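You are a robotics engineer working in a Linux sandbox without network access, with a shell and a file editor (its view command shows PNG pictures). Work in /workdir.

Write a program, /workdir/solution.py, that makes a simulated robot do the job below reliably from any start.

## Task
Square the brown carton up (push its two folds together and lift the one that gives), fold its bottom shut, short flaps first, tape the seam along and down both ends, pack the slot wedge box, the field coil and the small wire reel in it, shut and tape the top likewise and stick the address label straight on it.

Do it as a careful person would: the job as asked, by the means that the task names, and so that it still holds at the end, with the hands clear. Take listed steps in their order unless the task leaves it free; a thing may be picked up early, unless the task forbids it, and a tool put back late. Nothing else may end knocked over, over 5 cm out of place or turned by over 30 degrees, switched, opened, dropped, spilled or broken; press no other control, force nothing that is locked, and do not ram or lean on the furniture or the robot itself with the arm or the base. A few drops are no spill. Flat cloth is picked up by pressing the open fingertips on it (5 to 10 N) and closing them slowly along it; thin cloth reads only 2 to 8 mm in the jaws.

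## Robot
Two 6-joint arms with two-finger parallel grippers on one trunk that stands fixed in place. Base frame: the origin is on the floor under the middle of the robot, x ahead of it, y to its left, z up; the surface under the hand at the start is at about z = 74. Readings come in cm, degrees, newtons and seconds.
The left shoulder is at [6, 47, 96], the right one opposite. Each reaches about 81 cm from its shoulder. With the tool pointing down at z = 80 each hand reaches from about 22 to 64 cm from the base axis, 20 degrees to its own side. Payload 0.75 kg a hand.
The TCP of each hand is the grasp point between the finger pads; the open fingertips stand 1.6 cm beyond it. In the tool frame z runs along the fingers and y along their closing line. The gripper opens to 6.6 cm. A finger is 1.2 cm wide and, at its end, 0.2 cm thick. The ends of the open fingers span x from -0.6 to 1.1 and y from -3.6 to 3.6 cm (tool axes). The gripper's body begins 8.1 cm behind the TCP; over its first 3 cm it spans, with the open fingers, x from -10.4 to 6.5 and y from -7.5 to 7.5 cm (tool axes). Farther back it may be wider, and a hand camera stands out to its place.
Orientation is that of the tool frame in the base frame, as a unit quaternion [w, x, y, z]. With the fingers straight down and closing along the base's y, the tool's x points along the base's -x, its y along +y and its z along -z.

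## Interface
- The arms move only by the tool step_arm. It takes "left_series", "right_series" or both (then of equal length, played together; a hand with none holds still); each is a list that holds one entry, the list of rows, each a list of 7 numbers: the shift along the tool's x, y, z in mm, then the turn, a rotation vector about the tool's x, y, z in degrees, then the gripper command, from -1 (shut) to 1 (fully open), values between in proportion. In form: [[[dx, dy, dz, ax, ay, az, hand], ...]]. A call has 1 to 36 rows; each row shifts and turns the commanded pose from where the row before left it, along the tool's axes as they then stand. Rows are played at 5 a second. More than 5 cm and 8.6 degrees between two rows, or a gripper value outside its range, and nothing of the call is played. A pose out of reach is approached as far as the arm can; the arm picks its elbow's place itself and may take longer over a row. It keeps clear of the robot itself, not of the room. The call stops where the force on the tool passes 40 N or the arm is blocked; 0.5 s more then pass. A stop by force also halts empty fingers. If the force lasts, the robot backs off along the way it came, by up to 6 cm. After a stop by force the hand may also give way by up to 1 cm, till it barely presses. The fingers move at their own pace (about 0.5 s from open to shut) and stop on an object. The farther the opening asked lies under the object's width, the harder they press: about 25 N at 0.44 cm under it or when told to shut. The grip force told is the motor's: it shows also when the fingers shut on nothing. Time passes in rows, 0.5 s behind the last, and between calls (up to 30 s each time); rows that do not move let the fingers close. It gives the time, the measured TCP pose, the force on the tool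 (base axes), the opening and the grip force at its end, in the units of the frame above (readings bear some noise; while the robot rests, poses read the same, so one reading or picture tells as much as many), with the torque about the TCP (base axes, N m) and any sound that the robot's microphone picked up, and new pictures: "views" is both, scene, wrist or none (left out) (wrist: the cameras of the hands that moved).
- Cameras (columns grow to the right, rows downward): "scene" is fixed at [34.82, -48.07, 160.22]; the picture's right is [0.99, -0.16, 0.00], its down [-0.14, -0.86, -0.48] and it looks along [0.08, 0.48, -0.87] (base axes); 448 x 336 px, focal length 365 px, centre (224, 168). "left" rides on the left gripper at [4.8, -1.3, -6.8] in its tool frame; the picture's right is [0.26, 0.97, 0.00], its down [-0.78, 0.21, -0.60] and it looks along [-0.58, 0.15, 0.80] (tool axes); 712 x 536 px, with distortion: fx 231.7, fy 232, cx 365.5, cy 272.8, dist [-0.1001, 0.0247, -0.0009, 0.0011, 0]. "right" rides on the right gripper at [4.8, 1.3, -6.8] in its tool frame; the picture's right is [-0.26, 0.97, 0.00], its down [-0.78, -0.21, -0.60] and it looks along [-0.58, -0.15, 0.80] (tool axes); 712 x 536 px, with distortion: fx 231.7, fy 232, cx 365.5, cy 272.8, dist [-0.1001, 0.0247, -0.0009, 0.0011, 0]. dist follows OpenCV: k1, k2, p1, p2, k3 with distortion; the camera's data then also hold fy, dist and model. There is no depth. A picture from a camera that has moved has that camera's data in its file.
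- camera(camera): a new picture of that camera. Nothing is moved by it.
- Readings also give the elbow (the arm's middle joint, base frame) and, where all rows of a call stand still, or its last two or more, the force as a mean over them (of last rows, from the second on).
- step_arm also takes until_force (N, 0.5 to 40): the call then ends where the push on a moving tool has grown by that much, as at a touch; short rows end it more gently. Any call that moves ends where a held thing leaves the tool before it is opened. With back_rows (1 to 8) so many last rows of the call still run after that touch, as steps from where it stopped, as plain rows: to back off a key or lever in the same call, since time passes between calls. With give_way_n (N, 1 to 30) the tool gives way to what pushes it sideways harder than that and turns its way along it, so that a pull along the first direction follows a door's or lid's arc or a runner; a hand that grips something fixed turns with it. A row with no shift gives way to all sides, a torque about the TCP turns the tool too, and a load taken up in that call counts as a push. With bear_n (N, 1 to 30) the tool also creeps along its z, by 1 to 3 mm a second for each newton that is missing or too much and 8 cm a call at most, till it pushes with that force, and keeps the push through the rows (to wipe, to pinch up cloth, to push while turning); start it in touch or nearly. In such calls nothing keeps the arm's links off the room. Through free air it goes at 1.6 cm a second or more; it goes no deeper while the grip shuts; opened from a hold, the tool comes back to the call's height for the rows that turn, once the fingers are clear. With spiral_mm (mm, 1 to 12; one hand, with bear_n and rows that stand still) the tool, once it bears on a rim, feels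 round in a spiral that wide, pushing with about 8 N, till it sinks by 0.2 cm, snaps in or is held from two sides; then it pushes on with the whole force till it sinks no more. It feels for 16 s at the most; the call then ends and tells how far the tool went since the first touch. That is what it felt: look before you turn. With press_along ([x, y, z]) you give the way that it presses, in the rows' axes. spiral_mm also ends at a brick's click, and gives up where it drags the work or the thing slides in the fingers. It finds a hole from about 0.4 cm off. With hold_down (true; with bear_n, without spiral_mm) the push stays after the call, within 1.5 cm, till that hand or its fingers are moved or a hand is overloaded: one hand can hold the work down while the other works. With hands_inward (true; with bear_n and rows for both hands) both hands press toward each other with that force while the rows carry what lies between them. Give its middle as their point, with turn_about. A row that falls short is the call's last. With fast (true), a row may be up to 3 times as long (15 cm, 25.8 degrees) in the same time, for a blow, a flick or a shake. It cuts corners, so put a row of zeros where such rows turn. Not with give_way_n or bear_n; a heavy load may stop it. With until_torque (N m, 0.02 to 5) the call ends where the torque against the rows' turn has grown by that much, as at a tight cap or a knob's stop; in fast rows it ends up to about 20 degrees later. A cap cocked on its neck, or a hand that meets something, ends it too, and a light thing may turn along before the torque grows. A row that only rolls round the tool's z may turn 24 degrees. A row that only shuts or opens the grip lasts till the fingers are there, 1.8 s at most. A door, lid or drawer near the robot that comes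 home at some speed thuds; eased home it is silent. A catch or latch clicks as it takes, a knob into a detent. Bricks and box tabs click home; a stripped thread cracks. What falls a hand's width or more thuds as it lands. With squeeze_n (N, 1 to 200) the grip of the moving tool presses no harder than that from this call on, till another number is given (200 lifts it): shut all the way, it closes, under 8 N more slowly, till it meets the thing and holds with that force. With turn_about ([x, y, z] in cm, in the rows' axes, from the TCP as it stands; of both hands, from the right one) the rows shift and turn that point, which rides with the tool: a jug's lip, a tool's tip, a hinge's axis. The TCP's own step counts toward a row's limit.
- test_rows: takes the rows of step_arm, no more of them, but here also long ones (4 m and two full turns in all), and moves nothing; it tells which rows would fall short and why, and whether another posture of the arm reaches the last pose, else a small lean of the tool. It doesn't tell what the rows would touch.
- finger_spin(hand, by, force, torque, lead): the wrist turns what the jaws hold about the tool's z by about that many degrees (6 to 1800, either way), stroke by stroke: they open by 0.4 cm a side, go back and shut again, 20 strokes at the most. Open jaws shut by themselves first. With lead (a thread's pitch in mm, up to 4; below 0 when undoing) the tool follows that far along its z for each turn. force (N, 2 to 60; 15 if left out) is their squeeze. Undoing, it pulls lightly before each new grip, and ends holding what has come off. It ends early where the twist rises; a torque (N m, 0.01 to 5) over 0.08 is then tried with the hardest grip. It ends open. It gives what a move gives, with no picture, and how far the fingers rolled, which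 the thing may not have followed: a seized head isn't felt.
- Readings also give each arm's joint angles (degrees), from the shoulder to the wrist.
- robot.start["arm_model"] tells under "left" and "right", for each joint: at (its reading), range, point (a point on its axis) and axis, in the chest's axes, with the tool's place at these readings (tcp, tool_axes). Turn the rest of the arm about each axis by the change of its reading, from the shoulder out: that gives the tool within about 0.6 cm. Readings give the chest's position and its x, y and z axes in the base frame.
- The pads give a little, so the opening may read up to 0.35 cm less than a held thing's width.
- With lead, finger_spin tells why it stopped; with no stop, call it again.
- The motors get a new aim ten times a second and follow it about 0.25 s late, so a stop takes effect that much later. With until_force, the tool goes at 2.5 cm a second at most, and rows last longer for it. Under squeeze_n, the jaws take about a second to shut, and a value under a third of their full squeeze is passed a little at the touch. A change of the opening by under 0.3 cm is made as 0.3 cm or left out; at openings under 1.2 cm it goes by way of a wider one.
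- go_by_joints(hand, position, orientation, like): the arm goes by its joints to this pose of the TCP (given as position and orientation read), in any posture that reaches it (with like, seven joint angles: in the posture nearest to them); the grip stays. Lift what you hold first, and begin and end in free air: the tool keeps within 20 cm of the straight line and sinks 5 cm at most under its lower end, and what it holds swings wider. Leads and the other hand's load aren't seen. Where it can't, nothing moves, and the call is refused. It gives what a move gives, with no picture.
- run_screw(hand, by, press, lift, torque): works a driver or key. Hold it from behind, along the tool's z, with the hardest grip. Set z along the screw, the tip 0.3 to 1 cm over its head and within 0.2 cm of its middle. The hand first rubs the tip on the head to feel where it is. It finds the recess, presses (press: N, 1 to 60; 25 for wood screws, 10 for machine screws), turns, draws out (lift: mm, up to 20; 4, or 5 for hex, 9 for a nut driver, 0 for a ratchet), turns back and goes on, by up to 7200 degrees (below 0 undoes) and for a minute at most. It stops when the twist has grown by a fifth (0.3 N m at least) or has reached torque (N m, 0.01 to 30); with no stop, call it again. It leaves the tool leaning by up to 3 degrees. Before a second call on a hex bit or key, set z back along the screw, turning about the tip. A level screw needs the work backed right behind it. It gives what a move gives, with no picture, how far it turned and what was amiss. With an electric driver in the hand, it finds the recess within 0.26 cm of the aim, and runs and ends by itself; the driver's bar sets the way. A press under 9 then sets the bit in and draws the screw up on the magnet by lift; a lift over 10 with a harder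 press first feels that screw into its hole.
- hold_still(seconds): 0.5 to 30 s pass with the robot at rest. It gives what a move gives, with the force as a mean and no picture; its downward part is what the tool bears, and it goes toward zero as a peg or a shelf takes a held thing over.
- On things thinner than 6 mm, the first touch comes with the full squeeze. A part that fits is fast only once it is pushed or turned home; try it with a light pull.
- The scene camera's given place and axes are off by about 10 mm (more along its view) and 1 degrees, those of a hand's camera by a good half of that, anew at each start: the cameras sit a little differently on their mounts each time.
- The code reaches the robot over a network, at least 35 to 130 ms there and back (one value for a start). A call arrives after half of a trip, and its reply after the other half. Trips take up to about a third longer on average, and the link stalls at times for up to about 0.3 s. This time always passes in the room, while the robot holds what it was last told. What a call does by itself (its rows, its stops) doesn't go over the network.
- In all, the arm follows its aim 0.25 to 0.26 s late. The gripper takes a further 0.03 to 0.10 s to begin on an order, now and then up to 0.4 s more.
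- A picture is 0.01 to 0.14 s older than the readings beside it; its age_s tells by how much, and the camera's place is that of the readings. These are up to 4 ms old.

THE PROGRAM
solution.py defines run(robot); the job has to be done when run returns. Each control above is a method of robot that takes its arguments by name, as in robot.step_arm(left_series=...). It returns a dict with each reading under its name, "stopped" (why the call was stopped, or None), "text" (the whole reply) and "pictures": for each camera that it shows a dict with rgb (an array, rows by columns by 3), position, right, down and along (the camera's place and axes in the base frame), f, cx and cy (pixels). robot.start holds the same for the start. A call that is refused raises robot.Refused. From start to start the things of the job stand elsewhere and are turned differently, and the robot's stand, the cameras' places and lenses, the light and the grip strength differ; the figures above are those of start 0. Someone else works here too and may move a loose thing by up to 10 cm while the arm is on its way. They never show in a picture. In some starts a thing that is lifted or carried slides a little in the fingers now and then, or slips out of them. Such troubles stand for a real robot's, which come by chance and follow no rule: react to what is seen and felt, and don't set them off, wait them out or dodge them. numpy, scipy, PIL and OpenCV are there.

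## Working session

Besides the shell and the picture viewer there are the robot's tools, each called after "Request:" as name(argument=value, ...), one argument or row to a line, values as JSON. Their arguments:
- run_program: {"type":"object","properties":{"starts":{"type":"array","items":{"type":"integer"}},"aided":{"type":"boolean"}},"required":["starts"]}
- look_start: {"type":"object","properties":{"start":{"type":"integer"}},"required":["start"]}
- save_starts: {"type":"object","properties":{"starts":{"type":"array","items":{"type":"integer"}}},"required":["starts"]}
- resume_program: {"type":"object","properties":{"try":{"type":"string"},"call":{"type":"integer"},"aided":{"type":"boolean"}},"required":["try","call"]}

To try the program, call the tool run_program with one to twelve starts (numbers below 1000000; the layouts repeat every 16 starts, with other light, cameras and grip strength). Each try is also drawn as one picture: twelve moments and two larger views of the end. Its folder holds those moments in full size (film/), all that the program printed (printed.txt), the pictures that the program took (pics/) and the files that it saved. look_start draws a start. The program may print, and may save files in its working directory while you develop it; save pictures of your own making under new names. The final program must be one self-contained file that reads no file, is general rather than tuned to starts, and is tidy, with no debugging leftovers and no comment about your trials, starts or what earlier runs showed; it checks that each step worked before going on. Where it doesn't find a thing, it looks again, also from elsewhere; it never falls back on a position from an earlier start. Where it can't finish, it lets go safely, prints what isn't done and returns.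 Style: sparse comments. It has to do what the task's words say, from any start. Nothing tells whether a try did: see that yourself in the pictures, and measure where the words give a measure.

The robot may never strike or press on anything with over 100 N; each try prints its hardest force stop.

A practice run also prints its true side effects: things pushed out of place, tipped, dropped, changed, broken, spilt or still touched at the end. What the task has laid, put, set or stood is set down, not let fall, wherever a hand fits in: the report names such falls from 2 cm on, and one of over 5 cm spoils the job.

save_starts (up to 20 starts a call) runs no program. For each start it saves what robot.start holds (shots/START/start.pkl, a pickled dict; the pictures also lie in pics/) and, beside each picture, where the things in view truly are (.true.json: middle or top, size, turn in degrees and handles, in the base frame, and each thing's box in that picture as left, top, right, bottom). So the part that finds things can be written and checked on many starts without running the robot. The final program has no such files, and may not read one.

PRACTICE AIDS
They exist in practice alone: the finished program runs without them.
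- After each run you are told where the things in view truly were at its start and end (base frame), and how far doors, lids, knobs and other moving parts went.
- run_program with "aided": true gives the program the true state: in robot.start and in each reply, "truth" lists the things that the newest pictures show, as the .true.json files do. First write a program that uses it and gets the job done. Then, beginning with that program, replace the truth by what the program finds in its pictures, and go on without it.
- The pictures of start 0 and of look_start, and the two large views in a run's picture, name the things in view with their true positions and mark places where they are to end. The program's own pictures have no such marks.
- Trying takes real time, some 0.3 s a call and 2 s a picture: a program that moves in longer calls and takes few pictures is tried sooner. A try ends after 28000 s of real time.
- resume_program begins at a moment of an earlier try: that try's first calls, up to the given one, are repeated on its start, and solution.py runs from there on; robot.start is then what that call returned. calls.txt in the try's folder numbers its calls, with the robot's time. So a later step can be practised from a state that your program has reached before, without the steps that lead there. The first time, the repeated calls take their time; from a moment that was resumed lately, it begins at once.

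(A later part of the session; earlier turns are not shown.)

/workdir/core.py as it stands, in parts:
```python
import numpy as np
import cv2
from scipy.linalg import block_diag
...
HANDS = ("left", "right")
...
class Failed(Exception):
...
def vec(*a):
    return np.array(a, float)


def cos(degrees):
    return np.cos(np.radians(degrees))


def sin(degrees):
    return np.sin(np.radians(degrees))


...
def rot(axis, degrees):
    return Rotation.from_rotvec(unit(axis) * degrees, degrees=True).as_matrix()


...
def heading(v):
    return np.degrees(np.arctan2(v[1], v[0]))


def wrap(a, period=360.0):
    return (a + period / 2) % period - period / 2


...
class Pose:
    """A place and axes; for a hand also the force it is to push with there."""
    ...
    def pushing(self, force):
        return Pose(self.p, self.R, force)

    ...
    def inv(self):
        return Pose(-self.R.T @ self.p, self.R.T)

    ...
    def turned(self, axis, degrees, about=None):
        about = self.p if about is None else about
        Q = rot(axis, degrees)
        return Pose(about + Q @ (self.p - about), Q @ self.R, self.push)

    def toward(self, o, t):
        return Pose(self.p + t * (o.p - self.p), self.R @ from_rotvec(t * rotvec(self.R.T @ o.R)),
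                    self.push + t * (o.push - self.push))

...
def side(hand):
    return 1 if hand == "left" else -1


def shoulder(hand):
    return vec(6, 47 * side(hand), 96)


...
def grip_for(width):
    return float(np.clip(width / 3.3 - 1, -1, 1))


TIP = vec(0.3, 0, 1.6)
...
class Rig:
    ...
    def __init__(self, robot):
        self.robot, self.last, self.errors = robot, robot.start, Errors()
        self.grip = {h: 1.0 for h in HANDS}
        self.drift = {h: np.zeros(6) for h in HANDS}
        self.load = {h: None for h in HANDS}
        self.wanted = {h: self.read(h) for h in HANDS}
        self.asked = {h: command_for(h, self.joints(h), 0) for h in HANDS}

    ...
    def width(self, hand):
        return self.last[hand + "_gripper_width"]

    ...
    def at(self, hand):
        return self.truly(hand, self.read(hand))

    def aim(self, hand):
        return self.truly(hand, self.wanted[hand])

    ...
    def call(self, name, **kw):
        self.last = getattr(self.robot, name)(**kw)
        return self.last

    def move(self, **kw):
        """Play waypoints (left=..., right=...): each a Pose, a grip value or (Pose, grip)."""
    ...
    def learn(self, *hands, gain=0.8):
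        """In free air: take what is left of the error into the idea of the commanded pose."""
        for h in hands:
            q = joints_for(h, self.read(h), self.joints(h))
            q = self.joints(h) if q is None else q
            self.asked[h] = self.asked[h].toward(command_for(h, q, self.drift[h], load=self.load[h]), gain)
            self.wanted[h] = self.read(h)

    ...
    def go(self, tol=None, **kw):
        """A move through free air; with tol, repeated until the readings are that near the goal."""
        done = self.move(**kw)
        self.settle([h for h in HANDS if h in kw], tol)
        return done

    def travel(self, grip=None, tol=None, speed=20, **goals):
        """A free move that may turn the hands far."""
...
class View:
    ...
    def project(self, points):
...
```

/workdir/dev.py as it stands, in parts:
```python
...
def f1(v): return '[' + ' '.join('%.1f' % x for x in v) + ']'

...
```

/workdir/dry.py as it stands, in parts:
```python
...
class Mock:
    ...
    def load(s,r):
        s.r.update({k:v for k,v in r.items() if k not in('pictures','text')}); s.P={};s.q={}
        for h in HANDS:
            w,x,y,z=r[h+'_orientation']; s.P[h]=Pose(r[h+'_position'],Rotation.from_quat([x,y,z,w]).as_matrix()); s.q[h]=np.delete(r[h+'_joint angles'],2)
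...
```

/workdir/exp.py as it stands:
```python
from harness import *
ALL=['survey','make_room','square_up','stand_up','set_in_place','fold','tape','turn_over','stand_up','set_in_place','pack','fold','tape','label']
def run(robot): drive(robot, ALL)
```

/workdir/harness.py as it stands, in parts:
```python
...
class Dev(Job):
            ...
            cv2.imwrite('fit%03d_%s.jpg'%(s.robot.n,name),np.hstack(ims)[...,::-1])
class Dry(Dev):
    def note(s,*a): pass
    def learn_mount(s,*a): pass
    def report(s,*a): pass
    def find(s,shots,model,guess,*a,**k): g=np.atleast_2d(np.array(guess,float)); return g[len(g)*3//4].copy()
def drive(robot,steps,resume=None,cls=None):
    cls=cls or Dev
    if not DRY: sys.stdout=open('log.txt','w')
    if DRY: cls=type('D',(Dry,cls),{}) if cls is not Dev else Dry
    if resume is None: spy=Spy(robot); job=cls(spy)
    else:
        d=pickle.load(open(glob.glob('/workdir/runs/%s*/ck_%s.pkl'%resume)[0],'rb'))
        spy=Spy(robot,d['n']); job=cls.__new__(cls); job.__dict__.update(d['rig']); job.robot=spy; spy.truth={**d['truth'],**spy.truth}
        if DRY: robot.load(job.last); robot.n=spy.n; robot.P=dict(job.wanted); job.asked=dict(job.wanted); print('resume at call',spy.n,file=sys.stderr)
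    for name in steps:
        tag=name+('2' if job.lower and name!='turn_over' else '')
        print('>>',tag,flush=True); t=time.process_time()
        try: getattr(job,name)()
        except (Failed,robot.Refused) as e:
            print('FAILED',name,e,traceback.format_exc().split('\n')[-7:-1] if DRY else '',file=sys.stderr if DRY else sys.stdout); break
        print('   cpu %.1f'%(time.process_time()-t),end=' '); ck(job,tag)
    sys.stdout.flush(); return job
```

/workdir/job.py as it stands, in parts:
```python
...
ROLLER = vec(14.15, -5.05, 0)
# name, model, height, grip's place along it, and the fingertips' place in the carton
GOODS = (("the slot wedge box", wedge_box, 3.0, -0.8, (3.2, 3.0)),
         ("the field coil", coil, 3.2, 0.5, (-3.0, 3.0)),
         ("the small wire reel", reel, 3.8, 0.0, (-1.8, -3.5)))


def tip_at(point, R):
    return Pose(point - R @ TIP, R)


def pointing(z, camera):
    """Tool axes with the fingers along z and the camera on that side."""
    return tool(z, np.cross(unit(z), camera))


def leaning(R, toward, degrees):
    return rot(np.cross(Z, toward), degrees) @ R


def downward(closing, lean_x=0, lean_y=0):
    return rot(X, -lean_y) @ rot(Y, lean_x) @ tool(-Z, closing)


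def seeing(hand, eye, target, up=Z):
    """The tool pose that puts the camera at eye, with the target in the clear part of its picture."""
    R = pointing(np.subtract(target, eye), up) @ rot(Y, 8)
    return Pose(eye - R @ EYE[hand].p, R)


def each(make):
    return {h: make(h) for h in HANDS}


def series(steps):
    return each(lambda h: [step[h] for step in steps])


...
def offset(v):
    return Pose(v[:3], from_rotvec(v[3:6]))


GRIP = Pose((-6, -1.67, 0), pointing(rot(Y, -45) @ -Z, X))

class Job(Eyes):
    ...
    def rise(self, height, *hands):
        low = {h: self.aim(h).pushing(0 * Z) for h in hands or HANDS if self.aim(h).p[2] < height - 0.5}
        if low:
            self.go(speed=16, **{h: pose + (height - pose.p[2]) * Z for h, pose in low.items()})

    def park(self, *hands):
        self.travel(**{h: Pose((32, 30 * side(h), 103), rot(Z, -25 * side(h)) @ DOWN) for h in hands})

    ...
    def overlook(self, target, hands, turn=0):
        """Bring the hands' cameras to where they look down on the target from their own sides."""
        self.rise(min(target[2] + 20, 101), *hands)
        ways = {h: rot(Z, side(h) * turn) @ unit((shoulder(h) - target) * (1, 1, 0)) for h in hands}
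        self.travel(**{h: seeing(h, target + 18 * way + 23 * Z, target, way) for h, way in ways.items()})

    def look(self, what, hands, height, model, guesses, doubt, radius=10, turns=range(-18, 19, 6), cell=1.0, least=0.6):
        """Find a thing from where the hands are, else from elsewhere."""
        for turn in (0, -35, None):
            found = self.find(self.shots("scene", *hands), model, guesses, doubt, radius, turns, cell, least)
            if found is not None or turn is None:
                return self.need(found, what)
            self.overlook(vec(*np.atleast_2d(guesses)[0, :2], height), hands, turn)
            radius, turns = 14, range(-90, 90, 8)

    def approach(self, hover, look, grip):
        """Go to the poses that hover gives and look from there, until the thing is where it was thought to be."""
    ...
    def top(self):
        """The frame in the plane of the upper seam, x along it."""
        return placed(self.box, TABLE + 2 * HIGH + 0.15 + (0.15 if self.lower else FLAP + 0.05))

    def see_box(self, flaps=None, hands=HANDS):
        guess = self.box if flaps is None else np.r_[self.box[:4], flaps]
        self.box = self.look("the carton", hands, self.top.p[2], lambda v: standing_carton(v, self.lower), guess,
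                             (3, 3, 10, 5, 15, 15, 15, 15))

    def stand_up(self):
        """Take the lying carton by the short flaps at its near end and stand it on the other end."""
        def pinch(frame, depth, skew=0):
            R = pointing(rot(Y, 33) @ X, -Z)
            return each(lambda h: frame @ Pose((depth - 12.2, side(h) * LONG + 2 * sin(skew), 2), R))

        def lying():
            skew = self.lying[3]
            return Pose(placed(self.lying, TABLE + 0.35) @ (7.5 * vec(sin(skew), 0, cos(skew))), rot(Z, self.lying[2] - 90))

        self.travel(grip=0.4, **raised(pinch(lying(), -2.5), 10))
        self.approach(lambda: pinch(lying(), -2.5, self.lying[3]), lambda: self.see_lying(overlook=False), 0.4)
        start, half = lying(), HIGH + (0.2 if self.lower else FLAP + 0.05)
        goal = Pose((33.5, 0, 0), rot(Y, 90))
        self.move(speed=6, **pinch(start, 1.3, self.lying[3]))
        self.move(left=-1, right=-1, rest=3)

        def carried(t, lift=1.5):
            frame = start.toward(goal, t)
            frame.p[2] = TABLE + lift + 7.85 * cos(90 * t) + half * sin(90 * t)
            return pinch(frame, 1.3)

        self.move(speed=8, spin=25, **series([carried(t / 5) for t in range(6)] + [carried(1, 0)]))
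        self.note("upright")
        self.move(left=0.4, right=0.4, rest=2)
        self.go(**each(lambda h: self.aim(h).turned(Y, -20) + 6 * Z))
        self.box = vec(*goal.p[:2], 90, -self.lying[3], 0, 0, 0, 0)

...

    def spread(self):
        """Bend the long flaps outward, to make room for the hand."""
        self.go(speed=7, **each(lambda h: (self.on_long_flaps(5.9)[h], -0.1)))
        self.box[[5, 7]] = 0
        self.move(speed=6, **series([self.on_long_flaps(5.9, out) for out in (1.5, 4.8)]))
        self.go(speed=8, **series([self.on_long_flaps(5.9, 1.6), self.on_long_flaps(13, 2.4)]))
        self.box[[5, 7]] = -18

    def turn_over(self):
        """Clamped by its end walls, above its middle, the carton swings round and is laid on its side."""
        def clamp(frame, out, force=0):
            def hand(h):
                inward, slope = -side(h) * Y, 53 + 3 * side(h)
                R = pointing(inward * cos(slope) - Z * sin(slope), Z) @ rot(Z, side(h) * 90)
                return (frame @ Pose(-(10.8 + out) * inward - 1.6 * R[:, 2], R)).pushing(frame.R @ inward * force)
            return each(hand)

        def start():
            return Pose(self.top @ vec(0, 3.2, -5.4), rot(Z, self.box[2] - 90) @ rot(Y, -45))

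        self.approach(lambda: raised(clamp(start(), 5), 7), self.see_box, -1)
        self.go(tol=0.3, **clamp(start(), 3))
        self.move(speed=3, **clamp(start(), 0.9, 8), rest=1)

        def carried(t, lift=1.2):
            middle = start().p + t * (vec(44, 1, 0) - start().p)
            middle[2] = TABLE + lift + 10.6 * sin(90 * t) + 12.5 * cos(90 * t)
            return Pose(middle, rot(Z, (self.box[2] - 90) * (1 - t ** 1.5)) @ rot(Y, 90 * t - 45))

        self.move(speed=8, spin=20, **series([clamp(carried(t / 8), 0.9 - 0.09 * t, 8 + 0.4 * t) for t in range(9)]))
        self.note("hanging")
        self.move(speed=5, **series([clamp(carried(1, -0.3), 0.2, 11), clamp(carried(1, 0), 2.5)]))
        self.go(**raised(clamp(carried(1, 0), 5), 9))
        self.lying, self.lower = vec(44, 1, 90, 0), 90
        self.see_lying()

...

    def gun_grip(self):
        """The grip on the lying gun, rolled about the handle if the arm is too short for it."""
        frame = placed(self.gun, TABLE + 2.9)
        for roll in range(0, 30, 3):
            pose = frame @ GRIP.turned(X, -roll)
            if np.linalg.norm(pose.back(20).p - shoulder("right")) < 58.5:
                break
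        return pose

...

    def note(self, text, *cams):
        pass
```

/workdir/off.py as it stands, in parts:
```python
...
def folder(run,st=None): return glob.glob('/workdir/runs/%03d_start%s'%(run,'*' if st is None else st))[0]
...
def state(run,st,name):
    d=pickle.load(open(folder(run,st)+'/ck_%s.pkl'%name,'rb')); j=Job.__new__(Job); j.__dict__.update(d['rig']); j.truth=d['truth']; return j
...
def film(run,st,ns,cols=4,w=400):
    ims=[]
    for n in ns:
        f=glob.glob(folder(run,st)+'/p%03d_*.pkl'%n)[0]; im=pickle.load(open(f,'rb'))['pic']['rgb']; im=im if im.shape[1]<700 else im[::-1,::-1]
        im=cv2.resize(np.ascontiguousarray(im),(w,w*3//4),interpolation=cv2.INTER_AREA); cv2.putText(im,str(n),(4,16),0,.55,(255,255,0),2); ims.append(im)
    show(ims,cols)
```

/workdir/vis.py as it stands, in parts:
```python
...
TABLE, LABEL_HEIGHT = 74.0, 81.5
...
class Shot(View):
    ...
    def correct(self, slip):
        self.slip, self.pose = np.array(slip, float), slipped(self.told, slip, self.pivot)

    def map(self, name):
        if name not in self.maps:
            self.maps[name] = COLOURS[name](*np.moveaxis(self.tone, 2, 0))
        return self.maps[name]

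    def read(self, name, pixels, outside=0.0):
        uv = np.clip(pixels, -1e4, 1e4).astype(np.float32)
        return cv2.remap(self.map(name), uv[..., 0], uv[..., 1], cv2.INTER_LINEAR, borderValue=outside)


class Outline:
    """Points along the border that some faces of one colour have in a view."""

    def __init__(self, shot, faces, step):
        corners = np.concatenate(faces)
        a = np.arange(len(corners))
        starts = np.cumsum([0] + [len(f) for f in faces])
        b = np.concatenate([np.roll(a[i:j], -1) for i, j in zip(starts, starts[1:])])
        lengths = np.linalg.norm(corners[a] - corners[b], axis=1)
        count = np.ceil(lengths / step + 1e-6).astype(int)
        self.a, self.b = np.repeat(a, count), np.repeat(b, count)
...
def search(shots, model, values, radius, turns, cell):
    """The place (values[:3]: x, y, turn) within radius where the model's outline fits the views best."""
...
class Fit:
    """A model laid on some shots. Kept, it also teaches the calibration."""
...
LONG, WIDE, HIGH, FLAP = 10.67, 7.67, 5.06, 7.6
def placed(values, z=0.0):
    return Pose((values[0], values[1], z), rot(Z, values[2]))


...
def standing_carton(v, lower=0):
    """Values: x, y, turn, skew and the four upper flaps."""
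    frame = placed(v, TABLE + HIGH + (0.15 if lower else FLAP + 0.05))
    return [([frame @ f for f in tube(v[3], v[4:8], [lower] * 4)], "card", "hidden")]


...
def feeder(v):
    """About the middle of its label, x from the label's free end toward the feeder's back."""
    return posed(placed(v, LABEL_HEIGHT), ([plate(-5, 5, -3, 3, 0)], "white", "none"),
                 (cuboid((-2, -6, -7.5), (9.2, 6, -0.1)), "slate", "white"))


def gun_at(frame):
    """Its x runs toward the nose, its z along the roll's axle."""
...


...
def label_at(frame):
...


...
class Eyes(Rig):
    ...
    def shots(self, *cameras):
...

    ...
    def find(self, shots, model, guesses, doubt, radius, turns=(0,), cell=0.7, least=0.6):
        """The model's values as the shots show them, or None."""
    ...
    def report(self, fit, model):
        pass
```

```bash
cd /workdir && grep -E "heard|stopped|left the tool" runs/078_start8/log.txt | cut -c1-230; grep -n "def hand_R" -A4 lib.py; python3 - <<EOF
import pickle
d=pickle.load(open('runs/078_start8/p114_left.pkl','rb')); print([k for k in d['read']]); print(d['read'].get('heard'))
EOF
```

```text
#79 mv t=104.6 | L[27.2 1.3 89.7] F[4 -8 4] w2.3 | R[44.1 -9.3 90.2] F[6 6 3] w2.3 stopped in row 2 (left hand): the held thing left the tool; the commanded pose is now the measured one
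#80 mv t=105.7 | L[26.6 1.4 89.6] F[-5 8 -2] w0.8 | R[44.7 -9.7 90.4] F[7 8 3] w1.1 stopped in row 2 (right hand): the held thing left the tool; the commanded pose is now the measured one
#115 mv t=156.2 | R[44.9 -9.6 113.8] F[14 8 8] w2.2 heard: rip, rip, rip
#117 mv t=158.0 | R[40.7 -7.2 113.7] F[10 11 7] w2.2 heard: rip
#121 mv t=171.5 | R[22.7 3.7 108.3] F[-0 -12 0] w2.2 heard: rip, rip, rip
#125 mv t=175.7 | R[19.6 5.8 107.0] F[2 -13 1] w2.2 heard: rip
#127 mv t=177.6 | R[14.3 8.8 105.1] F[2 -16 -9] w2.1 heard: rip
#130 mv t=180.8 | R[16.0 8.7 100.4] F[-6 4 1] w2.3 heard: rip
#132 mv t=183.8 | R[22.7 4.7 106.7] F[-5 21 2] w2.3 heard: snap
#240 mv t=345.5 | L[37.1 -3.3 83.8] F[2 -5 3] w4.8 stopped in row 10 (left hand): the force on the tool passed its limit at 40 N (the readings are from after the stop); the commanded pose is now the me
#254 mv t=361.3 | L[27.4 1.5 82.5] F[4 -9 2] w2.1 | R[44.0 -9.7 82.7] F[0 2 1] w2.2 stopped in row 2 (left hand): the held thing left the tool; the commanded pose is now the measured one
#255 mv t=363.0 | L[26.9 1.7 82.5] F[-1 3 -1] w0.9 | R[44.5 -10.2 82.6] F[1 1 1] w1.1 stopped in row 3 (left hand): the held thing left the tool; the commanded pose is now the measured one
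#288 mv t=408.8 | R[48.3 -12.9 99.0] F[18 5 -4] w2.2 heard: rip
#290 mv t=412.7 | R[45.2 -10.9 106.2] F[8 6 11] w2.2 heard: snap, rip, rip
#292 mv t=414.5 | R[41.0 -8.4 106.1] F[10 8 5] w2.2 heard: rip
#296 mv t=427.9 | R[23.2 3.4 101.4] F[1 -13 1] w2.2 heard: rip, rip, rip
#300 mv t=432.0 | R[20.1 5.6 100.7] F[1 -13 1] w2.2 heard: rip
#302 mv t=433.9 | R[15.4 8.5 98.9] F[3 -19 -6] w2.2 heard: rip
#305 mv t=437.0 | R[16.5 9.0 93.0] F[-6 4 0] w2.3 heard: rip, snap, rip
#307 mv t=440.0 | R[22.8 4.6 99.1] F[-7 20 -3] w2.3 heard: snap
33:def hand_R(h,lean_e=0,lean_n=0,across=True,flip=False):
34-    """in the box frame: hand leaning toward +x by lean_e, toward its own side by lean_n"""
35-    R=tool(-Z,(-Y if across else side(h)*-X)*(-1 if flip else 1))
36-    return rot(X,side(h)*lean_n)@rot(Y,lean_e)@R
37-DRY='dry' in sys.argv[0]
['stopped', 'clock', 'left_position', 'left_orientation', 'left_wrist_force', 'left_wrist_torque', 'left_gripper_width', 'left_grasp_force', 'left_joint angles', 'left_elbow', 'right_position', 'right_orientation', 'right_wrist_force', 'right_wrist_torque', 'right_gripper_width', 'right_grasp_force', 'right_joint angles', 'right_elbow', "left joints allow a turn about the tool's z of", "right joints allow a turn about the tool's z of", 'chest position', 'chest axes', 'truth', 'taken', 'left_mean force', 'right_mean force', 'stopped in row 2 (left hand)', 'stopped in row 2 (right hand)']
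None
```

```bash
cd /workdir && python3 - <<EOF
from off import *
film(78,8,[201,208,209,219,226,227,237,244],4,480)
EOF
```

```text
(no output)
```

View /workdir/tmp/a.png

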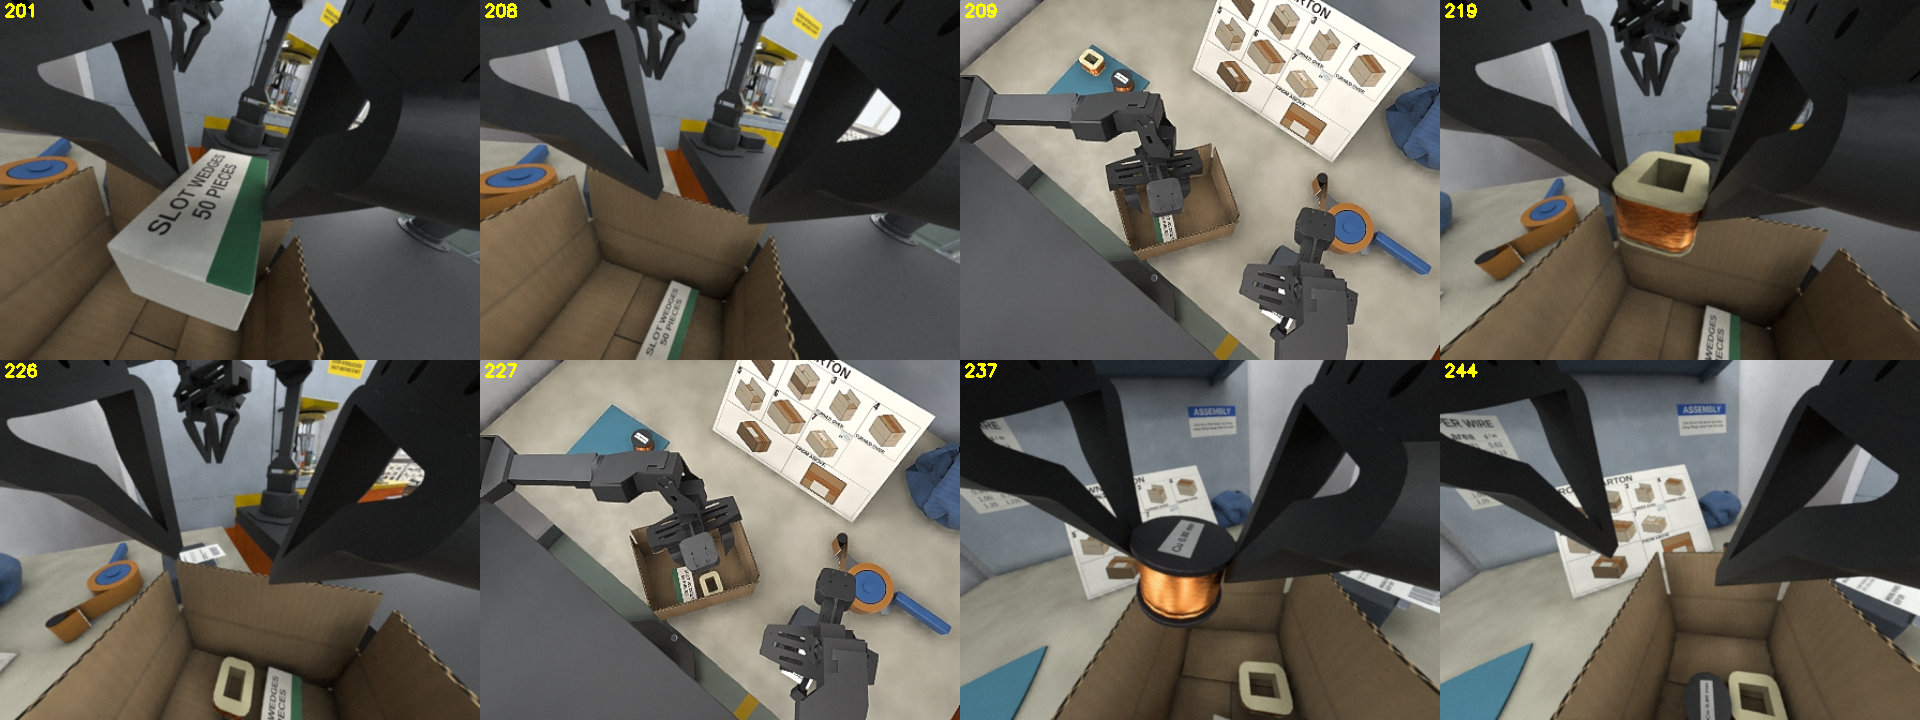

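```bash
cd /workdir && grep -E "^#(5[2-7]|6[2-7]|16[89]|17[0-4]|18[0-4]|32[89]|33[0-8]) " runs/078_start8/log.txt | cut -c1-150; python3 - <<EOF
from off import *
import job
# goods inside the box, seen from scene/left
j=state(78,8,'pack2')
for ns in ([244,245],[227,226],[247,248,249]):
    S=[load(78,8,n) for n in ns]
    for name,model,h,a,place in GOODS:
        g=np.r_[(placed(j.box)@vec(*place,0))[:2], j.box[2]+(-90 if model is not reel else 0)]
        m=lambda v: model(v,TABLE+.7)
        for s in S: s.correct(s.effect@j.errors.mean)
        sc,v=search(S,m,g,4,range(-180,180,15) if model is reel else (-190,-180,-170,-10,0,10),.5)
        f=Fit(j.errors,S,m,v,(3,3,10),reach=1.2)
        print(ns,name,'score %.1f'%sc,f1(placed(j.box).inv()@vec(*f.values[:2],0)),'%.0f'%wrap(f.values[2]-j.box[2]),'%.2f'%f.grade,f.grades.tolist())
EOF
```

```text
#52 mv t=63.3 | L[32.0 19.4 83.1] F[-3 4 4] w4.6 | R[33.3 -5.7 83.2] F[-4 -9 5] w4.6
#53 mv t=64.9 | L[32.2 19.5 83.1] F[-2 5 5] w0.2 | R[33.5 -5.7 83.1] F[-3 -11 6] w0.2
#54 mv t=70.1 | L[35.5 10.0 98.5] F[1 -2 3] w0.2 | R[36.1 -11.5 98.6] F[5 3 2] w0.2
#56 mv t=71.5 | L[35.5 10.1 98.4] F[-4 4 1] w4.6 | R[36.0 -11.6 98.3] F[-4 -2 0] w4.6
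#57 mv t=73.0 | L[35.1 9.9 103.6] F[11 -11 3] w4.6 | R[35.8 -11.4 103.7] F[16 16 6] w4.6
#62 mv t=80.7 | L[41.4 3.2 98.0] F[15 -15 3] w3.9 | R[26.5 -4.8 98.3] F[2 2 4] w3.9
#63 mv t=82.0 | L[41.4 3.2 97.8] F[13 -13 1] w0.2 | R[26.5 -4.8 98.1] F[-1 -2 5] w0.2
#64 mv t=86.1 | L[36.2 4.4 97.7] F[2 -2 4] w0.2 | R[34.8 -12.8 98.4] F[3 2 8] w0.2
#65 mv t=87.5 | L[36.1 4.3 97.6] F[4 -4 4] w3.9 | R[34.9 -12.8 98.2] F[-3 -2 2] w3.9
#66 mv t=88.6 | L[35.8 4.2 104.2] F[-5 8 -6] w3.9 | R[35.0 -13.0 104.8] F[1 -0 -6] w3.9
#67 mv t=91.7 | L[35.9 4.1 104.7] F[-8 12 -7] w3.9 | R[34.8 -12.8 104.9] F[9 8 0] w3.9
#169 mv t=244.4 | L[33.0 12.8 83.0] F[-5 8 4] w4.6 | R[34.2 -12.1 83.4] F[-2 -5 4] w4.6
#170 mv t=246.0 | L[33.2 12.9 83.0] F[-1 4 1] w0.2 | R[34.3 -12.2 83.4] F[-2 -5 4] w0.2
#171 mv t=251.1 | L[35.9 10.4 90.7] F[-7 6 1] w0.2 | R[35.8 -10.8 91.2] F[1 2 5] w0.2
#173 mv t=252.5 | L[35.8 10.3 90.6] F[-4 4 2] w4.6 | R[36.0 -10.9 91.1] F[-6 -5 2] w4.6
#174 mv t=253.9 | L[35.3 10.0 96.3] F[13 -13 1] w4.6 | R[35.4 -10.8 96.6] F[14 14 2] w4.6
#180 mv t=263.0 | L[41.3 3.4 90.7] F[1 -2 4] w0.2 | R[26.1 -4.3 90.7] F[-0 -0 5] w0.2
#181 mv t=267.0 | L[36.2 4.6 90.3] F[2 -3 6] w0.2 | R[34.8 -12.6 91.1] F[1 1 7] w0.2
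#182 mv t=268.3 | L[36.2 4.6 90.1] F[-1 2 2] w3.9 | R[35.0 -12.7 91.0] F[0 2 4] w3.9
#183 mv t=269.5 | L[35.9 4.3 96.4] F[1 -2 -6] w3.9 | R[34.8 -12.8 97.5] F[0 1 -7] w3.9
#184 mv t=272.5 | L[36.0 4.0 97.3] F[4 -6 -1] w3.9 | R[34.8 -12.8 97.7] F[6 6 -3] w3.9
#328 mv t=480.6 | R[28.8 -34.6 92.2] F[4 9 0] w3.6
#329 mv t=482.0 | R[29.1 -35.4 84.4] F[1 2 3] w3.6
#330 mv t=482.8 | R[29.3 -35.1 84.5] F[-2 -4 -2] w3.6
#331 mv t=484.2 | R[31.6 -35.2 82.4] F[-5 -4 4] w3.6
#332 mv t=485.9 | R[32.2 -34.9 83.3] F[-14 -6 25] w0.1
#333 mv t=489.1 | R[30.7 -34.5 96.0] F[2 0 -7] w0.0
#336 mv t=490.2 | L[28.3 15.3 101.7] F[1 1 -7] w6.6
#337 mv t=497.9 | L[40.6 2.0 104.6] F[-7 6 -2] w6.6
#338 mv t=500.9 | R[32.1 -5.6 92.0] F[-4 -15 2] w0.0
[244, 245] the slot wedge box score -0.4 [2.3 -1.9 0.0] -80 0.00 [[0, 0], [0, 14]]
[244, 245] the field coil score 10.3 [-2.8 4.0 0.0] -89 0.58 [[13, 23], [19, 32]]
[244, 245] the small wire reel score 6.9 [-1.7 -1.3 0.0] 59 0.45 [[25, 39], [15, 50]]
[227, 226] the slot wedge box score 4.6 [2.9 -0.2 0.0] 87 0.42 [[13, 30], [1, 3]]
[227, 226] the field coil score 19.8 [-2.7 3.6 0.0] -88 0.86 [[30, 35], [33, 38]]
[227, 226] the small wire reel score 0.7 [-3.8 -1.6 0.0] 30 0.20 [[12, 50], [0, 9]]
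[247, 248, 249] the slot wedge box score -2.1 [3.1 2.6 0.0] 87 0.37 [[32, 56], [4, 65], [16, 21]]
[247, 248, 249] the field coil score 23.6 [-2.9 3.9 0.0] -86 0.86 [[27, 32], [28, 35], [19, 19]]
[247, 248, 249] the small wire reel score 26.6 [-1.6 -1.3 0.0] 11 0.85 [[39, 50], [48, 50], [40, 50]]
```

```bash
cd /workdir && cp job.py job_078.py && python3 - <<'EOF'
import re
s=open('job.py').read()
def rep(a,b):
    global s
    assert s.count(a)==1,(s.count(a),a)
    s=s.replace(a,b)
def block(start,end,new):
    global s
    i=s.index(start); j=s.index(end,i)
    s=s[:i]+new+s[j:]

rep('''# name, model, height, grip's place along it, and the fingertips' place in the carton
GOODS = (("the slot wedge box", wedge_box, 3.0, -0.8, (3.2, 3.0)),
         ("the field coil", coil, 3.2, 0.5, (-3.0, 3.0)),
         ("the small wire reel", reel, 3.8, 0.0, (-1.8, -3.5)))
''','''# name, model, telling colour, height, grip's place along it, and the fingertips' place in the carton
GOODS = (("the slot wedge box", wedge_box, "green", 3.0, -0.8, (3.2, 3.0)),
         ("the field coil", coil, "cream", 3.2, 0.5, (-3.0, 3.0)),
         ("the small wire reel", reel, "coal", 3.8, 0.0, (-1.8, -3.2)))
LABEL_PLACE = Pose((-1, 3.2, 0), rot(Z, 180))
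''')
rep('''GRIP = Pose(''','''def attempts(trouble, count=3):
    yield from range(count)
    raise Failed(trouble)


GRIP = Pose(''')

block('    def see_box(self','    def stand_up','''    def see_box(self, *flaps, hands=HANDS):
        """Find the standing carton; flaps are the states, other than the known one, that its flaps may be in."""
        guesses = [self.box] + [np.r_[self.box[:4], angles] for angles in flaps]
        self.box = self.look("the carton", hands, self.top.p[2], lambda v: standing_carton(v, self.lower), guesses,
                             (3, 3, 10, 5, 15, 15, 15, 15))

    def pinched(self):
        return min(map(self.width, HANDS)) > 0.1

''')

block('    def spread(self','    def turn_over','''    def spread(self):
        """Bend the long flaps outward, to make room for the hand."""
        def inside(across, height, force=0):
            def hand(h):
                pose = self.top @ tip_at(vec(side(h) * 4, -side(h) * across, height), downward(-Y, side(h) * 15))
                return pose.pushing(self.top.R @ vec(0, -side(h) * force, 0))
            return each(hand)

        for _ in attempts("the long flaps did not stay open"):
            self.travel(grip=-1, **inside(3.5, 10))
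            self.go(tol=0.4, **inside(3.5, 4.5))
            self.move(speed=6, **series([inside(7, 4.5), inside(10.6, 4, 3)]))
            self.go(**series([inside(6, 4.8), inside(6, 12.5)]))
            self.go(left=1, right=1, rest=2)
            self.box[[5, 7]] = -15
            self.see_box()
            if max(self.box[5], self.box[7]) < -8:
                return

''')

block('    def gun_grip(self','    def note(self','''    def gun_grip(self, held=GRIP):
        """The grip on the lying gun, rolled about the handle if the arm is too short for it."""
        frame = placed(self.gun, TABLE + 2.9)
        for roll in range(0, 30, 3):
            pose = frame @ held.turned(X, -roll)
            if np.linalg.norm(pose.back(20).p - shoulder("right")) < 58.5:
                break
        return pose

    def see_gun(self):
        self.gun = self.look("the tape gun", ["right"], TABLE + 3, lying_gun, self.gun, (3, 3, 10), 11, cell=0.7)

    def take_gun(self):
        for _ in attempts("the tape gun could not be picked up"):
            self.approach(lambda: dict(right=self.gun_grip() + 11 * Z), self.see_gun, 0.5)
            grip = self.gun_grip()
            self.go(right=grip + 3 * Z, tol=0.3)
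            self.go(right=grip, speed=5, tol=0.3)
            self.move(right=-1, rest=3)
            if 1.7 < self.width("right") < 2.8:
                self.hold_gun(GRIP)
                self.move(right=grip + 8 * Z, speed=6)
                self.go(right=grip + 20 * Z)
                if self.width("right") > 1.5:
                    return
                self.load["right"] = None
            self.move(right=0.5, rest=2)
            self.rise(grip.p[2] + 11, "right")

    def hold_gun(self, held):
        self.held, self.load["right"] = held, (4.5, held.inv() @ vec(2, 0, 0), held.inv() @ ROLLER)

    def rolling(self, along, height, tilt, push=0, press=0):
        """The right hand, with the gun's roller there in the seam's frame and its handle tilted forward."""
        nose = -vec(sin(tilt), 0, cos(tilt))
        R = np.column_stack([nose, np.cross(Y, nose), Y])
        return (self.top @ Pose(vec(along, 0, height) - R @ ROLLER, R) @ self.held).pushing(self.top.R @ vec(push, 0, -press))

    def see_gun_in_hand(self):
        """The gun turns in the fingers under its own weight."""
        hand, gun = self.at("right"), self.held.inv()
        model = lambda v: gun_at(hand @ offset(v) @ gun)
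        fit = Fit(self.errors, self.shots("scene", *HANDS), model, np.zeros(6), (0.8, 0.4, 0.8, 3, 12, 3))
        self.report(fit, model)
        if fit.grade > 0.5:
            self.hold_gun((offset(fit.values) @ gun).inv())

    def lay_tape(self):
        """Up one end, along the seam and down the other end, where tilting the gun back cuts the tape."""
        def astride(height, force=0):
            return (self.top @ tip_at(vec(3, 0, height), downward(-Y, 35))).pushing(-force * Z)

        def beside(height, force=0, across=-4.8):
            return (self.top @ tip_at(vec(-1, across, height), downward(X, 0, -35))).pushing(-force * Z)

        def bear(pose, force):
            R = self.aim("right").toward(pose, 0.5).R
            self.move(right=pose, speed=5, bear_n=force, press_along=[float(v) for v in R.T @ -Z])
            self.note("bear", "left")

        G = self.rolling
        self.travel(grip=1, left=astride(9))
        self.move(left=[astride(4, 1), astride(2, 3), astride(0.5, 8), astride(0, 14)], speed=6)
        self.box[4:] = 90
        for extra in (0, 0.6, 1.2):
            self.travel(right=G(-18, 4, 0), speed=14)
            self.see_gun_in_hand()
            self.note("start", "left")
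            self.go(right=[G(-15, 0, 0), G(-14, -4.5, 0)], tol=0.4)
            self.heard, wall = [], extra - 11.7
            self.move(speed=5, right=[G(wall, -4.5, 0), G(wall, -4.5, 0, 7)])
            self.note("wall", "left")
            self.move(speed=5, right=G(wall, 0, 0, 7))
            if self.heard[-1:] == ["rip"] or extra > 1:
                break
            self.go(right=G(-15, 1, 0))
        self.move(speed=5, right=[G(wall + 0.2, 2, 0, 4), G(-10.3, 3, 0, 2), G(-8, 2.8, 0, 1), G(-7.5, 1.2, 0, 1, 7)])
        self.note("landed", "left")
        bear(G(-4, 1.2, 5, 0, 7), 3)
        self.go(left=[astride(0), astride(0).back(5), astride(0).back(5) - 12 * self.top.R[:, 1]])
        self.travel(left=beside(4, across=-9))
        bear(G(6, 1.2, 42, 0, 7), 2)
        self.go(left=beside(3))
        self.move(left=[beside(0.3, 3), beside(0, 14)], speed=6)
        bear(G(9, 1.2, 45, 0, 7), 2)
        self.move(speed=5, right=G(13.3, 1.2, 48, 0, 7))
        self.learn("right", gain=1)
        self.go(right=G(13.8, -0.3, 56))
        self.note("beyond")
        self.move(speed=5, right=[G(11.3, -0.3, 56, -8), G(11.3, -3.4, 56, -8)])
        self.note("down")
        self.heard = []
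        self.move(speed=5, right=G(11.3, -3.8, 38, -8))
        for tilt in (26, 20, 14):
            self.move(speed=5, right=G(11.3, -3.8, tilt, -8))
            if "snap" in self.heard:
                break
        self.note("cut")
        self.move(speed=5, right=G(14.3, -3.3, 35))
        self.go(right=[G(14.3, 8, 20), G(-5, 12, 0) - 12 * Y])
        self.go(left=[beside(0), beside(5, across=-9)])

    def put_gun_back(self):
        grip = self.gun_grip(self.held)
        self.travel(right=grip + 16 * Z, speed=14)
        self.go(right=grip + 5 * Z, tol=0.3)
        self.move(right=grip, speed=5)
        self.move(right=0.5, rest=2)
        self.load["right"] = None
        self.go(right=[grip + 3 * Z, grip + 18 * Z])
        self.note("put back")

    def taped(self):
        """Whether the flaps are down and the seam, from end to end, is warmer in tone than the card beside it."""
        self.travel(right=seeing("right", self.top @ vec(-22, 7, 9), self.top @ vec(-10.5, 0, -1)))
        self.see_box((90, 50, 90, 50), (90, 50, 90, 90), (90, 90, 90, 50))
        places = [vec(e, 0, 0) for e in (-9, -5, 0, 5, 9)] + [vec(e, 0, -2.5) for e in (-LONG, LONG)]
        signs = [max(shot.tape_sign(self.top, place) for shot in self.seen) for place in places]
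        self.note("signs %s" % np.round(signs, 2).tolist())
        self.rise(self.top.p[2] + 12)
        return min(self.box[5], self.box[7]) > 75 and min(signs) > 0.13

    def tape(self):
        for _ in attempts("the tape did not hold along the seam"):
            self.rise(self.top.p[2] + 10)
            self.take_gun()
            self.lay_tape()
            self.travel(left=seeing("left", self.top @ vec(20, -16, 6), self.top @ vec(9, 0, -2)))
            self.put_gun_back()
            if self.taped():
                return

    # ------------------------------------------------------------ packing

    def pack(self):
        self.spread()
        self.park("right")
        for good in GOODS:
            self.pack_one(*good)

    def in_carton(self, colour, height):
        spots = np.stack(np.meshgrid(np.arange(-9.5, 9.6, 0.25), np.arange(-6.5, 6.6, 0.25), [height + 0.7]), -1)[:, :, 0]
        areas = [(shot.read(colour, shot.project(placed(self.box, TABLE) @ spots)) > 0.5).sum() / 16
                 for shot in self.shots("scene", "left")]
        self.note("areas %s" % areas, "left")
        return max(areas) > 1.5

    def pack_one(self, name, model, colour, height, along, place):
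        def grip():
            v = self.goods[name]
            way = rot(Z, 90 + wrap(v[2] - 90, 180))[:, 0]
            return tip_at(vec(v[0], v[1], TABLE + 0.6 + height - 1.8) + along * way, leaning(pointing(-Z, way), way, 25))

        def see():
            self.goods[name] = self.look(name, ["left"], TABLE + 3, lambda v: model(v, TABLE + 0.6), self.goods[name],
                                         (3, 3, 10), 11, cell=0.5)

        def release():
            R = downward(-Y, 25, 18) if model is reel else downward(-X, -8 * np.sign(place[0]), -25)
            return placed(self.box, TABLE) @ tip_at(vec(*place, height - 0.5), R)

        def holding():
            if self.width("left") < 2:
                self.goods[name][:2] = self.at("left").p[:2]
            return self.width("left") >= 2

        def carry():
            self.go(left=grip() + 20 * Z)
            for shift in (0, 0.8, -0.8):
                if not holding():
                    return
                self.approach(lambda: dict(left=release() + 19 * Z), lambda: self.see_box(hands=["left"]), None)
                if not holding():
                    return
                goal = release() + shift * self.top.R[:, 1]
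                self.go(left=goal + 15 * Z, tol=0.3)
                self.move(left=goal, speed=8)
                self.note("release")
                if self.at("left").p[2] < goal.p[2] + 1.5:
                    self.move(left=grip_for(self.width("left") + 1.2), rest=2)
                    return
                self.go(left=goal + 19 * Z)
            raise Failed(name + " did not go into the carton")

        for _ in attempts(name + " could not be packed", 4):
            self.approach(lambda: dict(left=grip() + 10 * Z), see, 1)
            self.go(left=grip() + 4 * Z, tol=0.3)
            self.go(left=grip(), speed=6)
            self.move(left=-1, rest=3)
            if not 3.3 < self.width("left") < 5.6:
                self.move(left=1, rest=2)
                self.rise(TABLE + 13, "left")
                continue
            carry()
            self.rise(TABLE + 23, "left")
            self.travel(grip=1, left=seeing("left", self.top @ vec(0, -9, 24), self.top @ vec(0, 0, -8), -self.top.R[:, 1]))
            self.note("packed", "left", "scene")
            if self.in_carton(colour, height):
                return

    # ------------------------------------------------------------ the label

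    def label_grip(self, pitch, turn=0):
        return tip_at(vec(-3.4, 0, 0), rot(Z, turn) @ pointing(rot(Y, pitch) @ X, -Y))

    def peel_label(self):
        """Take the label by its free end and hold it over the carton; gives where it then is."""
        for _ in attempts("the label could not be taken"):
            self.overlook(vec(*self.feeder[:2], LABEL_HEIGHT - 6), ["right"], 70)
            self.feeder = self.look("the label", ["right"], LABEL_HEIGHT, feeder, self.feeder, (3, 3, 10), 11, cell=0.7)
            frame = placed(self.feeder, LABEL_HEIGHT)
            grip, way = frame @ self.label_grip(47, np.clip(-5 - 0.4 * self.feeder[2], -18, 0)), frame.R[:, 0]
            self.travel(right=grip.back(3) + 8 * Z, grip=grip_for(3.6))
            self.go(right=grip.back(3), tol=0.3)
            self.go(right=grip, speed=4)
            self.note("pinch", "right")
            self.move(right=-1, rest=3)
            self.go(right=[grip - way + 2.5 * Z, grip - way + 6 * Z, grip + 14 * Z], speed=6)
            self.note("peeled", "scene", "right")
            laid = self.top @ LABEL_PLACE
            self.overlook(laid.p, ["left"], -50)
            self.travel(right=laid @ self.label_grip(25) + 8 * Z)
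            hanging = self.at("right") @ self.label_grip(-9).inv()
            model = lambda v: label_at(hanging @ offset(v))
            fit = Fit(self.errors, self.shots("scene", "left"), model, np.zeros(6), (1, 1.5, 1, 8, 10, 15), reach=3)
            self.report(fit, model)
            if fit.grade > 0.6:
                return hanging @ offset(fit.values)

    def label(self):
        """The left hand presses the label on while the right one slides out from under its end."""
        def dab(along, height, force=0):
            return (self.top @ tip_at(LABEL_PLACE.p + (along, 0, height), downward(X, 15, -36))).pushing(-force * Z)

        seen, laid = self.peel_label(), self.top @ LABEL_PLACE
        end = seen @ vec(-3.4, 0, 0)
        hand = self.at("right").turned(Z, wrap(heading(laid.R[:, 0]) - heading(seen.R[:, 0])), end) + (laid @ vec(-3.4, 0, 0) - end)
        self.go(right=hand + 7 * Z, tol=0.3)
        self.note("aligned", "scene", "left")
        self.move(right=hand + 0.8 * Z, speed=4)
        self.travel(left=dab(-1.8, 9), grip=grip_for(2.5))
        self.go(left=dab(-1.8, 3), tol=0.3)
        self.move(left=[dab(-1.8, 0.3, 3), dab(-1.8, 0, 12)], speed=4)
        self.note("pressed", "scene", "left")
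        self.move(right=grip_for(1.4), rest=2)
        tip, back = hand @ TIP, self.top.R[:, 0]
        out = lambda cm, up: hand.turned(laid.R[:, 1], 4 * cm, tip) + cm * back + up * Z
        self.move(right=[out(1, 0.8), out(2.2, 0.8), out(3.5, 0.8)], speed=3)
        self.go(right=out(4.5, 9))
        self.park("right")
        for before, along in ((-1.8, 1.0), (1.0, 3.4)):
            self.go(left=[dab(before, 2.5), dab(along, 2.5)])
            self.move(left=[dab(along, 0.3, 3), dab(along, 0, 9)], speed=5)
        self.go(left=dab(along, 10))
        self.overlook(laid.p, ["left"], -50)
        stuck = self.look("the label on the carton", ["left"], laid.p[2], lambda v: label_at(placed(v, laid.p[2])),
                          (*laid.p[:2], heading(laid.R[:, 0])), (3, 3, 10), 4, cell=0.5)
        self.note("done", "scene", "left")
        self.park("left")
        if abs(wrap(stuck[2] - self.box[2], 180)) > 8:
            raise Failed("the label is not straight")

''')
rep('''            found = self.find(self.shots("scene", *hands), model, guesses, doubt, radius, turns, cell, least)
''','''            self.seen = self.shots("scene", *hands)
            found = self.find(self.seen, model, guesses, doubt, radius, turns, cell, least)
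''')
open('job.py','w').write(s)

s=open('core.py').read()
rep('''        self.last = getattr(self.robot, name)(**kw)
''','''        self.last = getattr(self.robot, name)(**kw)
        self.heard += re.findall("rip|snap", "".join(re.findall("heard:.*", self.last["text"])))
''')
rep('''        self.grip = {h: 1.0 for h in HANDS}
''','''        self.grip, self.heard = {h: 1.0 for h in HANDS}, []
''')
rep('import numpy as np\n','import re\nimport numpy as np\n')
open('core.py','w').write(s)

s=open('vis.py').read()
rep('''

class Outline:''','''
    def tape_sign(self, top, place):
        """How much warmer in tone the middle of the seam is at that place than the card on both sides."""
        flat = place[2] == 0
        if (self.pose.p - top @ place) @ (Z if flat else top.R[:, 0] * np.sign(place[0])) < 2:
            return 0.0
        tones = []
        for across in ((-1.4, -0.8, 0.8, 1.4), (-5.5, -4.5, 4.5, 5.5)):
            points = [[place + n * Y + d * (X if flat else Z) for n in across] for d in (-0.5, 0, 0.5)]
            uv = self.project(top @ points)
            card = self.read("card", uv) > 0.5
            tones.append(np.median(self.read("warm", uv)[card]) if card.sum() > 4 else np.nan)
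        return float(np.nan_to_num(tones[0] - tones[1]))


class Outline:''')
open('vis.py','w').write(s)

s=open('harness.py').read()
rep("class Dry(Dev):\n","class Dry(Dev):\n    def taped(s): Dev.taped(s); return True\n    def in_carton(s,*a): return True\n    def width(s,h): return {'take_gun':2.2,'pack_one':4,'holding':4,'carry':4}.get(sys._getframe(1).f_code.co_name,Dev.width(s,h))\n")
rep("job.robot=spy;","job.robot=spy; job.heard=[];")
open('harness.py','w').write(s)
EOF
python3 - <<'EOF'
import os; os.chdir('/workdir')
from off import *
for run,st,ck_,ns in ((78,8,'tape',[145,146,147]),(78,8,'tape2',[321,322,323]),(78,8,'fold',[93,94,95])):
    j=state(run,st,ck_); S=[load(run,st,n,j.errors) for n in ns]
    places = [vec(e, 0, 0) for e in (-9, -5, 0, 5, 9)] + [vec(e, 0, -2.5) for e in (-LONG, LONG)]
    for s in S: print(ck_,s.cam,['%.2f'%s.tape_sign(j.top,p) for p in places])
EOF
```

```text
tape scene ['0.54', '0.52', '0.45', '0.36', '0.29', '0.00', '0.00']
tape left ['0.67', '0.63', '0.33', '0.31', '0.39', '0.00', '0.83']
tape right ['0.10', '0.15', '0.07', '0.04', '0.02', '0.45', '0.00']
tape2 scene ['0.52', '0.49', '0.43', '0.35', '0.27', '0.00', '0.00']
tape2 left ['0.59', '0.64', '0.33', '0.31', '0.36', '0.00', '0.80']
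tape2 right ['0.18', '0.21', '0.15', '0.14', '0.14', '0.58', '0.00']
fold scene ['0.01', '0.06', '-0.01', '0.02', '0.02', '0.00', '0.00']
fold left ['0.00', '-0.01', '-0.00', '0.00', '-0.00', '0.00', '0.00']
fold right ['0.00', '0.00', '0.00', '0.00', '0.01', '0.00', '0.00']
```

```bash
cd /workdir && python3 - <<'EOF'
s=open('harness.py').read()
s=s.replace("class Dry(Dev):\n","""class Dry(Dev):
    def see_gun_in_hand(s): s.hold_gun((offset(vec(0,0,0,0,float(os.environ.get('PIV',0)),0))@GRIP.inv()).inv())
    def peel_label(s):
        import job; F=job.Fit
        job.Fit=lambda *a,**k: type('F',(),dict(grade=1,values=np.zeros(6)))
        try: return Dev.peel_label(s)
        finally: job.Fit=F
    def see_box(s,*f,**k): pass
""")
open('harness.py','w').write(s)
from off import *
for st in (2,13,5,0):
    L=[l for l in open(folder(78,st)+'/log.txt')]
    i=[k for k,l in enumerate(L) if l.startswith('>> tape')][0]
    ns=eval([l for l in L[i:] if 'FIT box' in l][0].split('box ')[1].split(']')[0]+']')
    S=[load(78,st,n) for n in ns]; j=S[-1].job
    hand=j.at('right'); m=lambda v: gun_at(hand@offset(v)@GRIP.inv())
    f=Fit(j.errors,S,m,np.zeros(6),(.8,.4,.8,3,12,3)); print(st,f1(f.values),f.grade)
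EOF
for p in 0 -12 12; do echo PIV $p; PIV=$p python3 dry.py 8 2>&1 | cut -c1-200; done
```

```text
2 [0.2 -0.0 0.3 -0.0 -9.3 -0.1] 0.5872210953346856
13 [0.3 -0.1 0.2 -0.1 -6.0 -1.0] 0.7292576419213974
5 [0.3 0.0 0.2 -1.0 -10.6 -0.7] 0.6189917936694022
0 [0.1 -0.0 0.2 0.4 -10.8 -1.2] 0.6935483870967742
PIV 0
DRY call 1 left room/pos/q 49.27050438009505 [41.7 31.1 98.5] [23.   7.1 95.6  2.  76.7 22.5] jump 2 q2 -13
DRY call 123 left room/pos/q 33.05828956297404 [26.3 14.9 94.7] [ 32.8   4.4 144.9 113.2  60.5  28.9] jump 9 q2 -13
FAILED pack the left hand cannot reach [ 38.  -2. 102.] ['  File "/workdir/core.py", line 365, in travel', '    for pose in swing(h, self.wanted_joints(h), self.as_read(h, goal)[0])] for h, goal in go
dry ok: calls 169 rows 1146
PIV -12
DRY call 1 left room/pos/q 49.27050438009505 [41.7 31.1 98.5] [23.   7.1 95.6  2.  76.7 22.5] jump 2 q2 -13
FAILED tape the right hand cannot reach [ 14.  10. 109.] ['  File "/workdir/core.py", line 283, in move', '    pose, q = self.as_read(h, part, q)', '              ~~~~~~~~~~~~^^^^^^^^^^^^', '  File "/
dry ok: calls 105 rows 674
PIV 12
DRY call 1 left room/pos/q 49.27050438009505 [41.7 31.1 98.5] [23.   7.1 95.6  2.  76.7 22.5] jump 2 q2 -13
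DRY call 123 left room/pos/q 33.05828956297404 [26.3 14.9 94.7] [ 32.8   4.4 144.9 113.2  60.5  28.9] jump 9 q2 -13
FAILED pack the left hand cannot reach [ 38.  -2. 102.] ['  File "/workdir/core.py", line 365, in travel', '    for pose in swing(h, self.wanted_joints(h), self.as_read(h, goal)[0])] for h, goal in go
dry ok: calls 169 rows 1146
```

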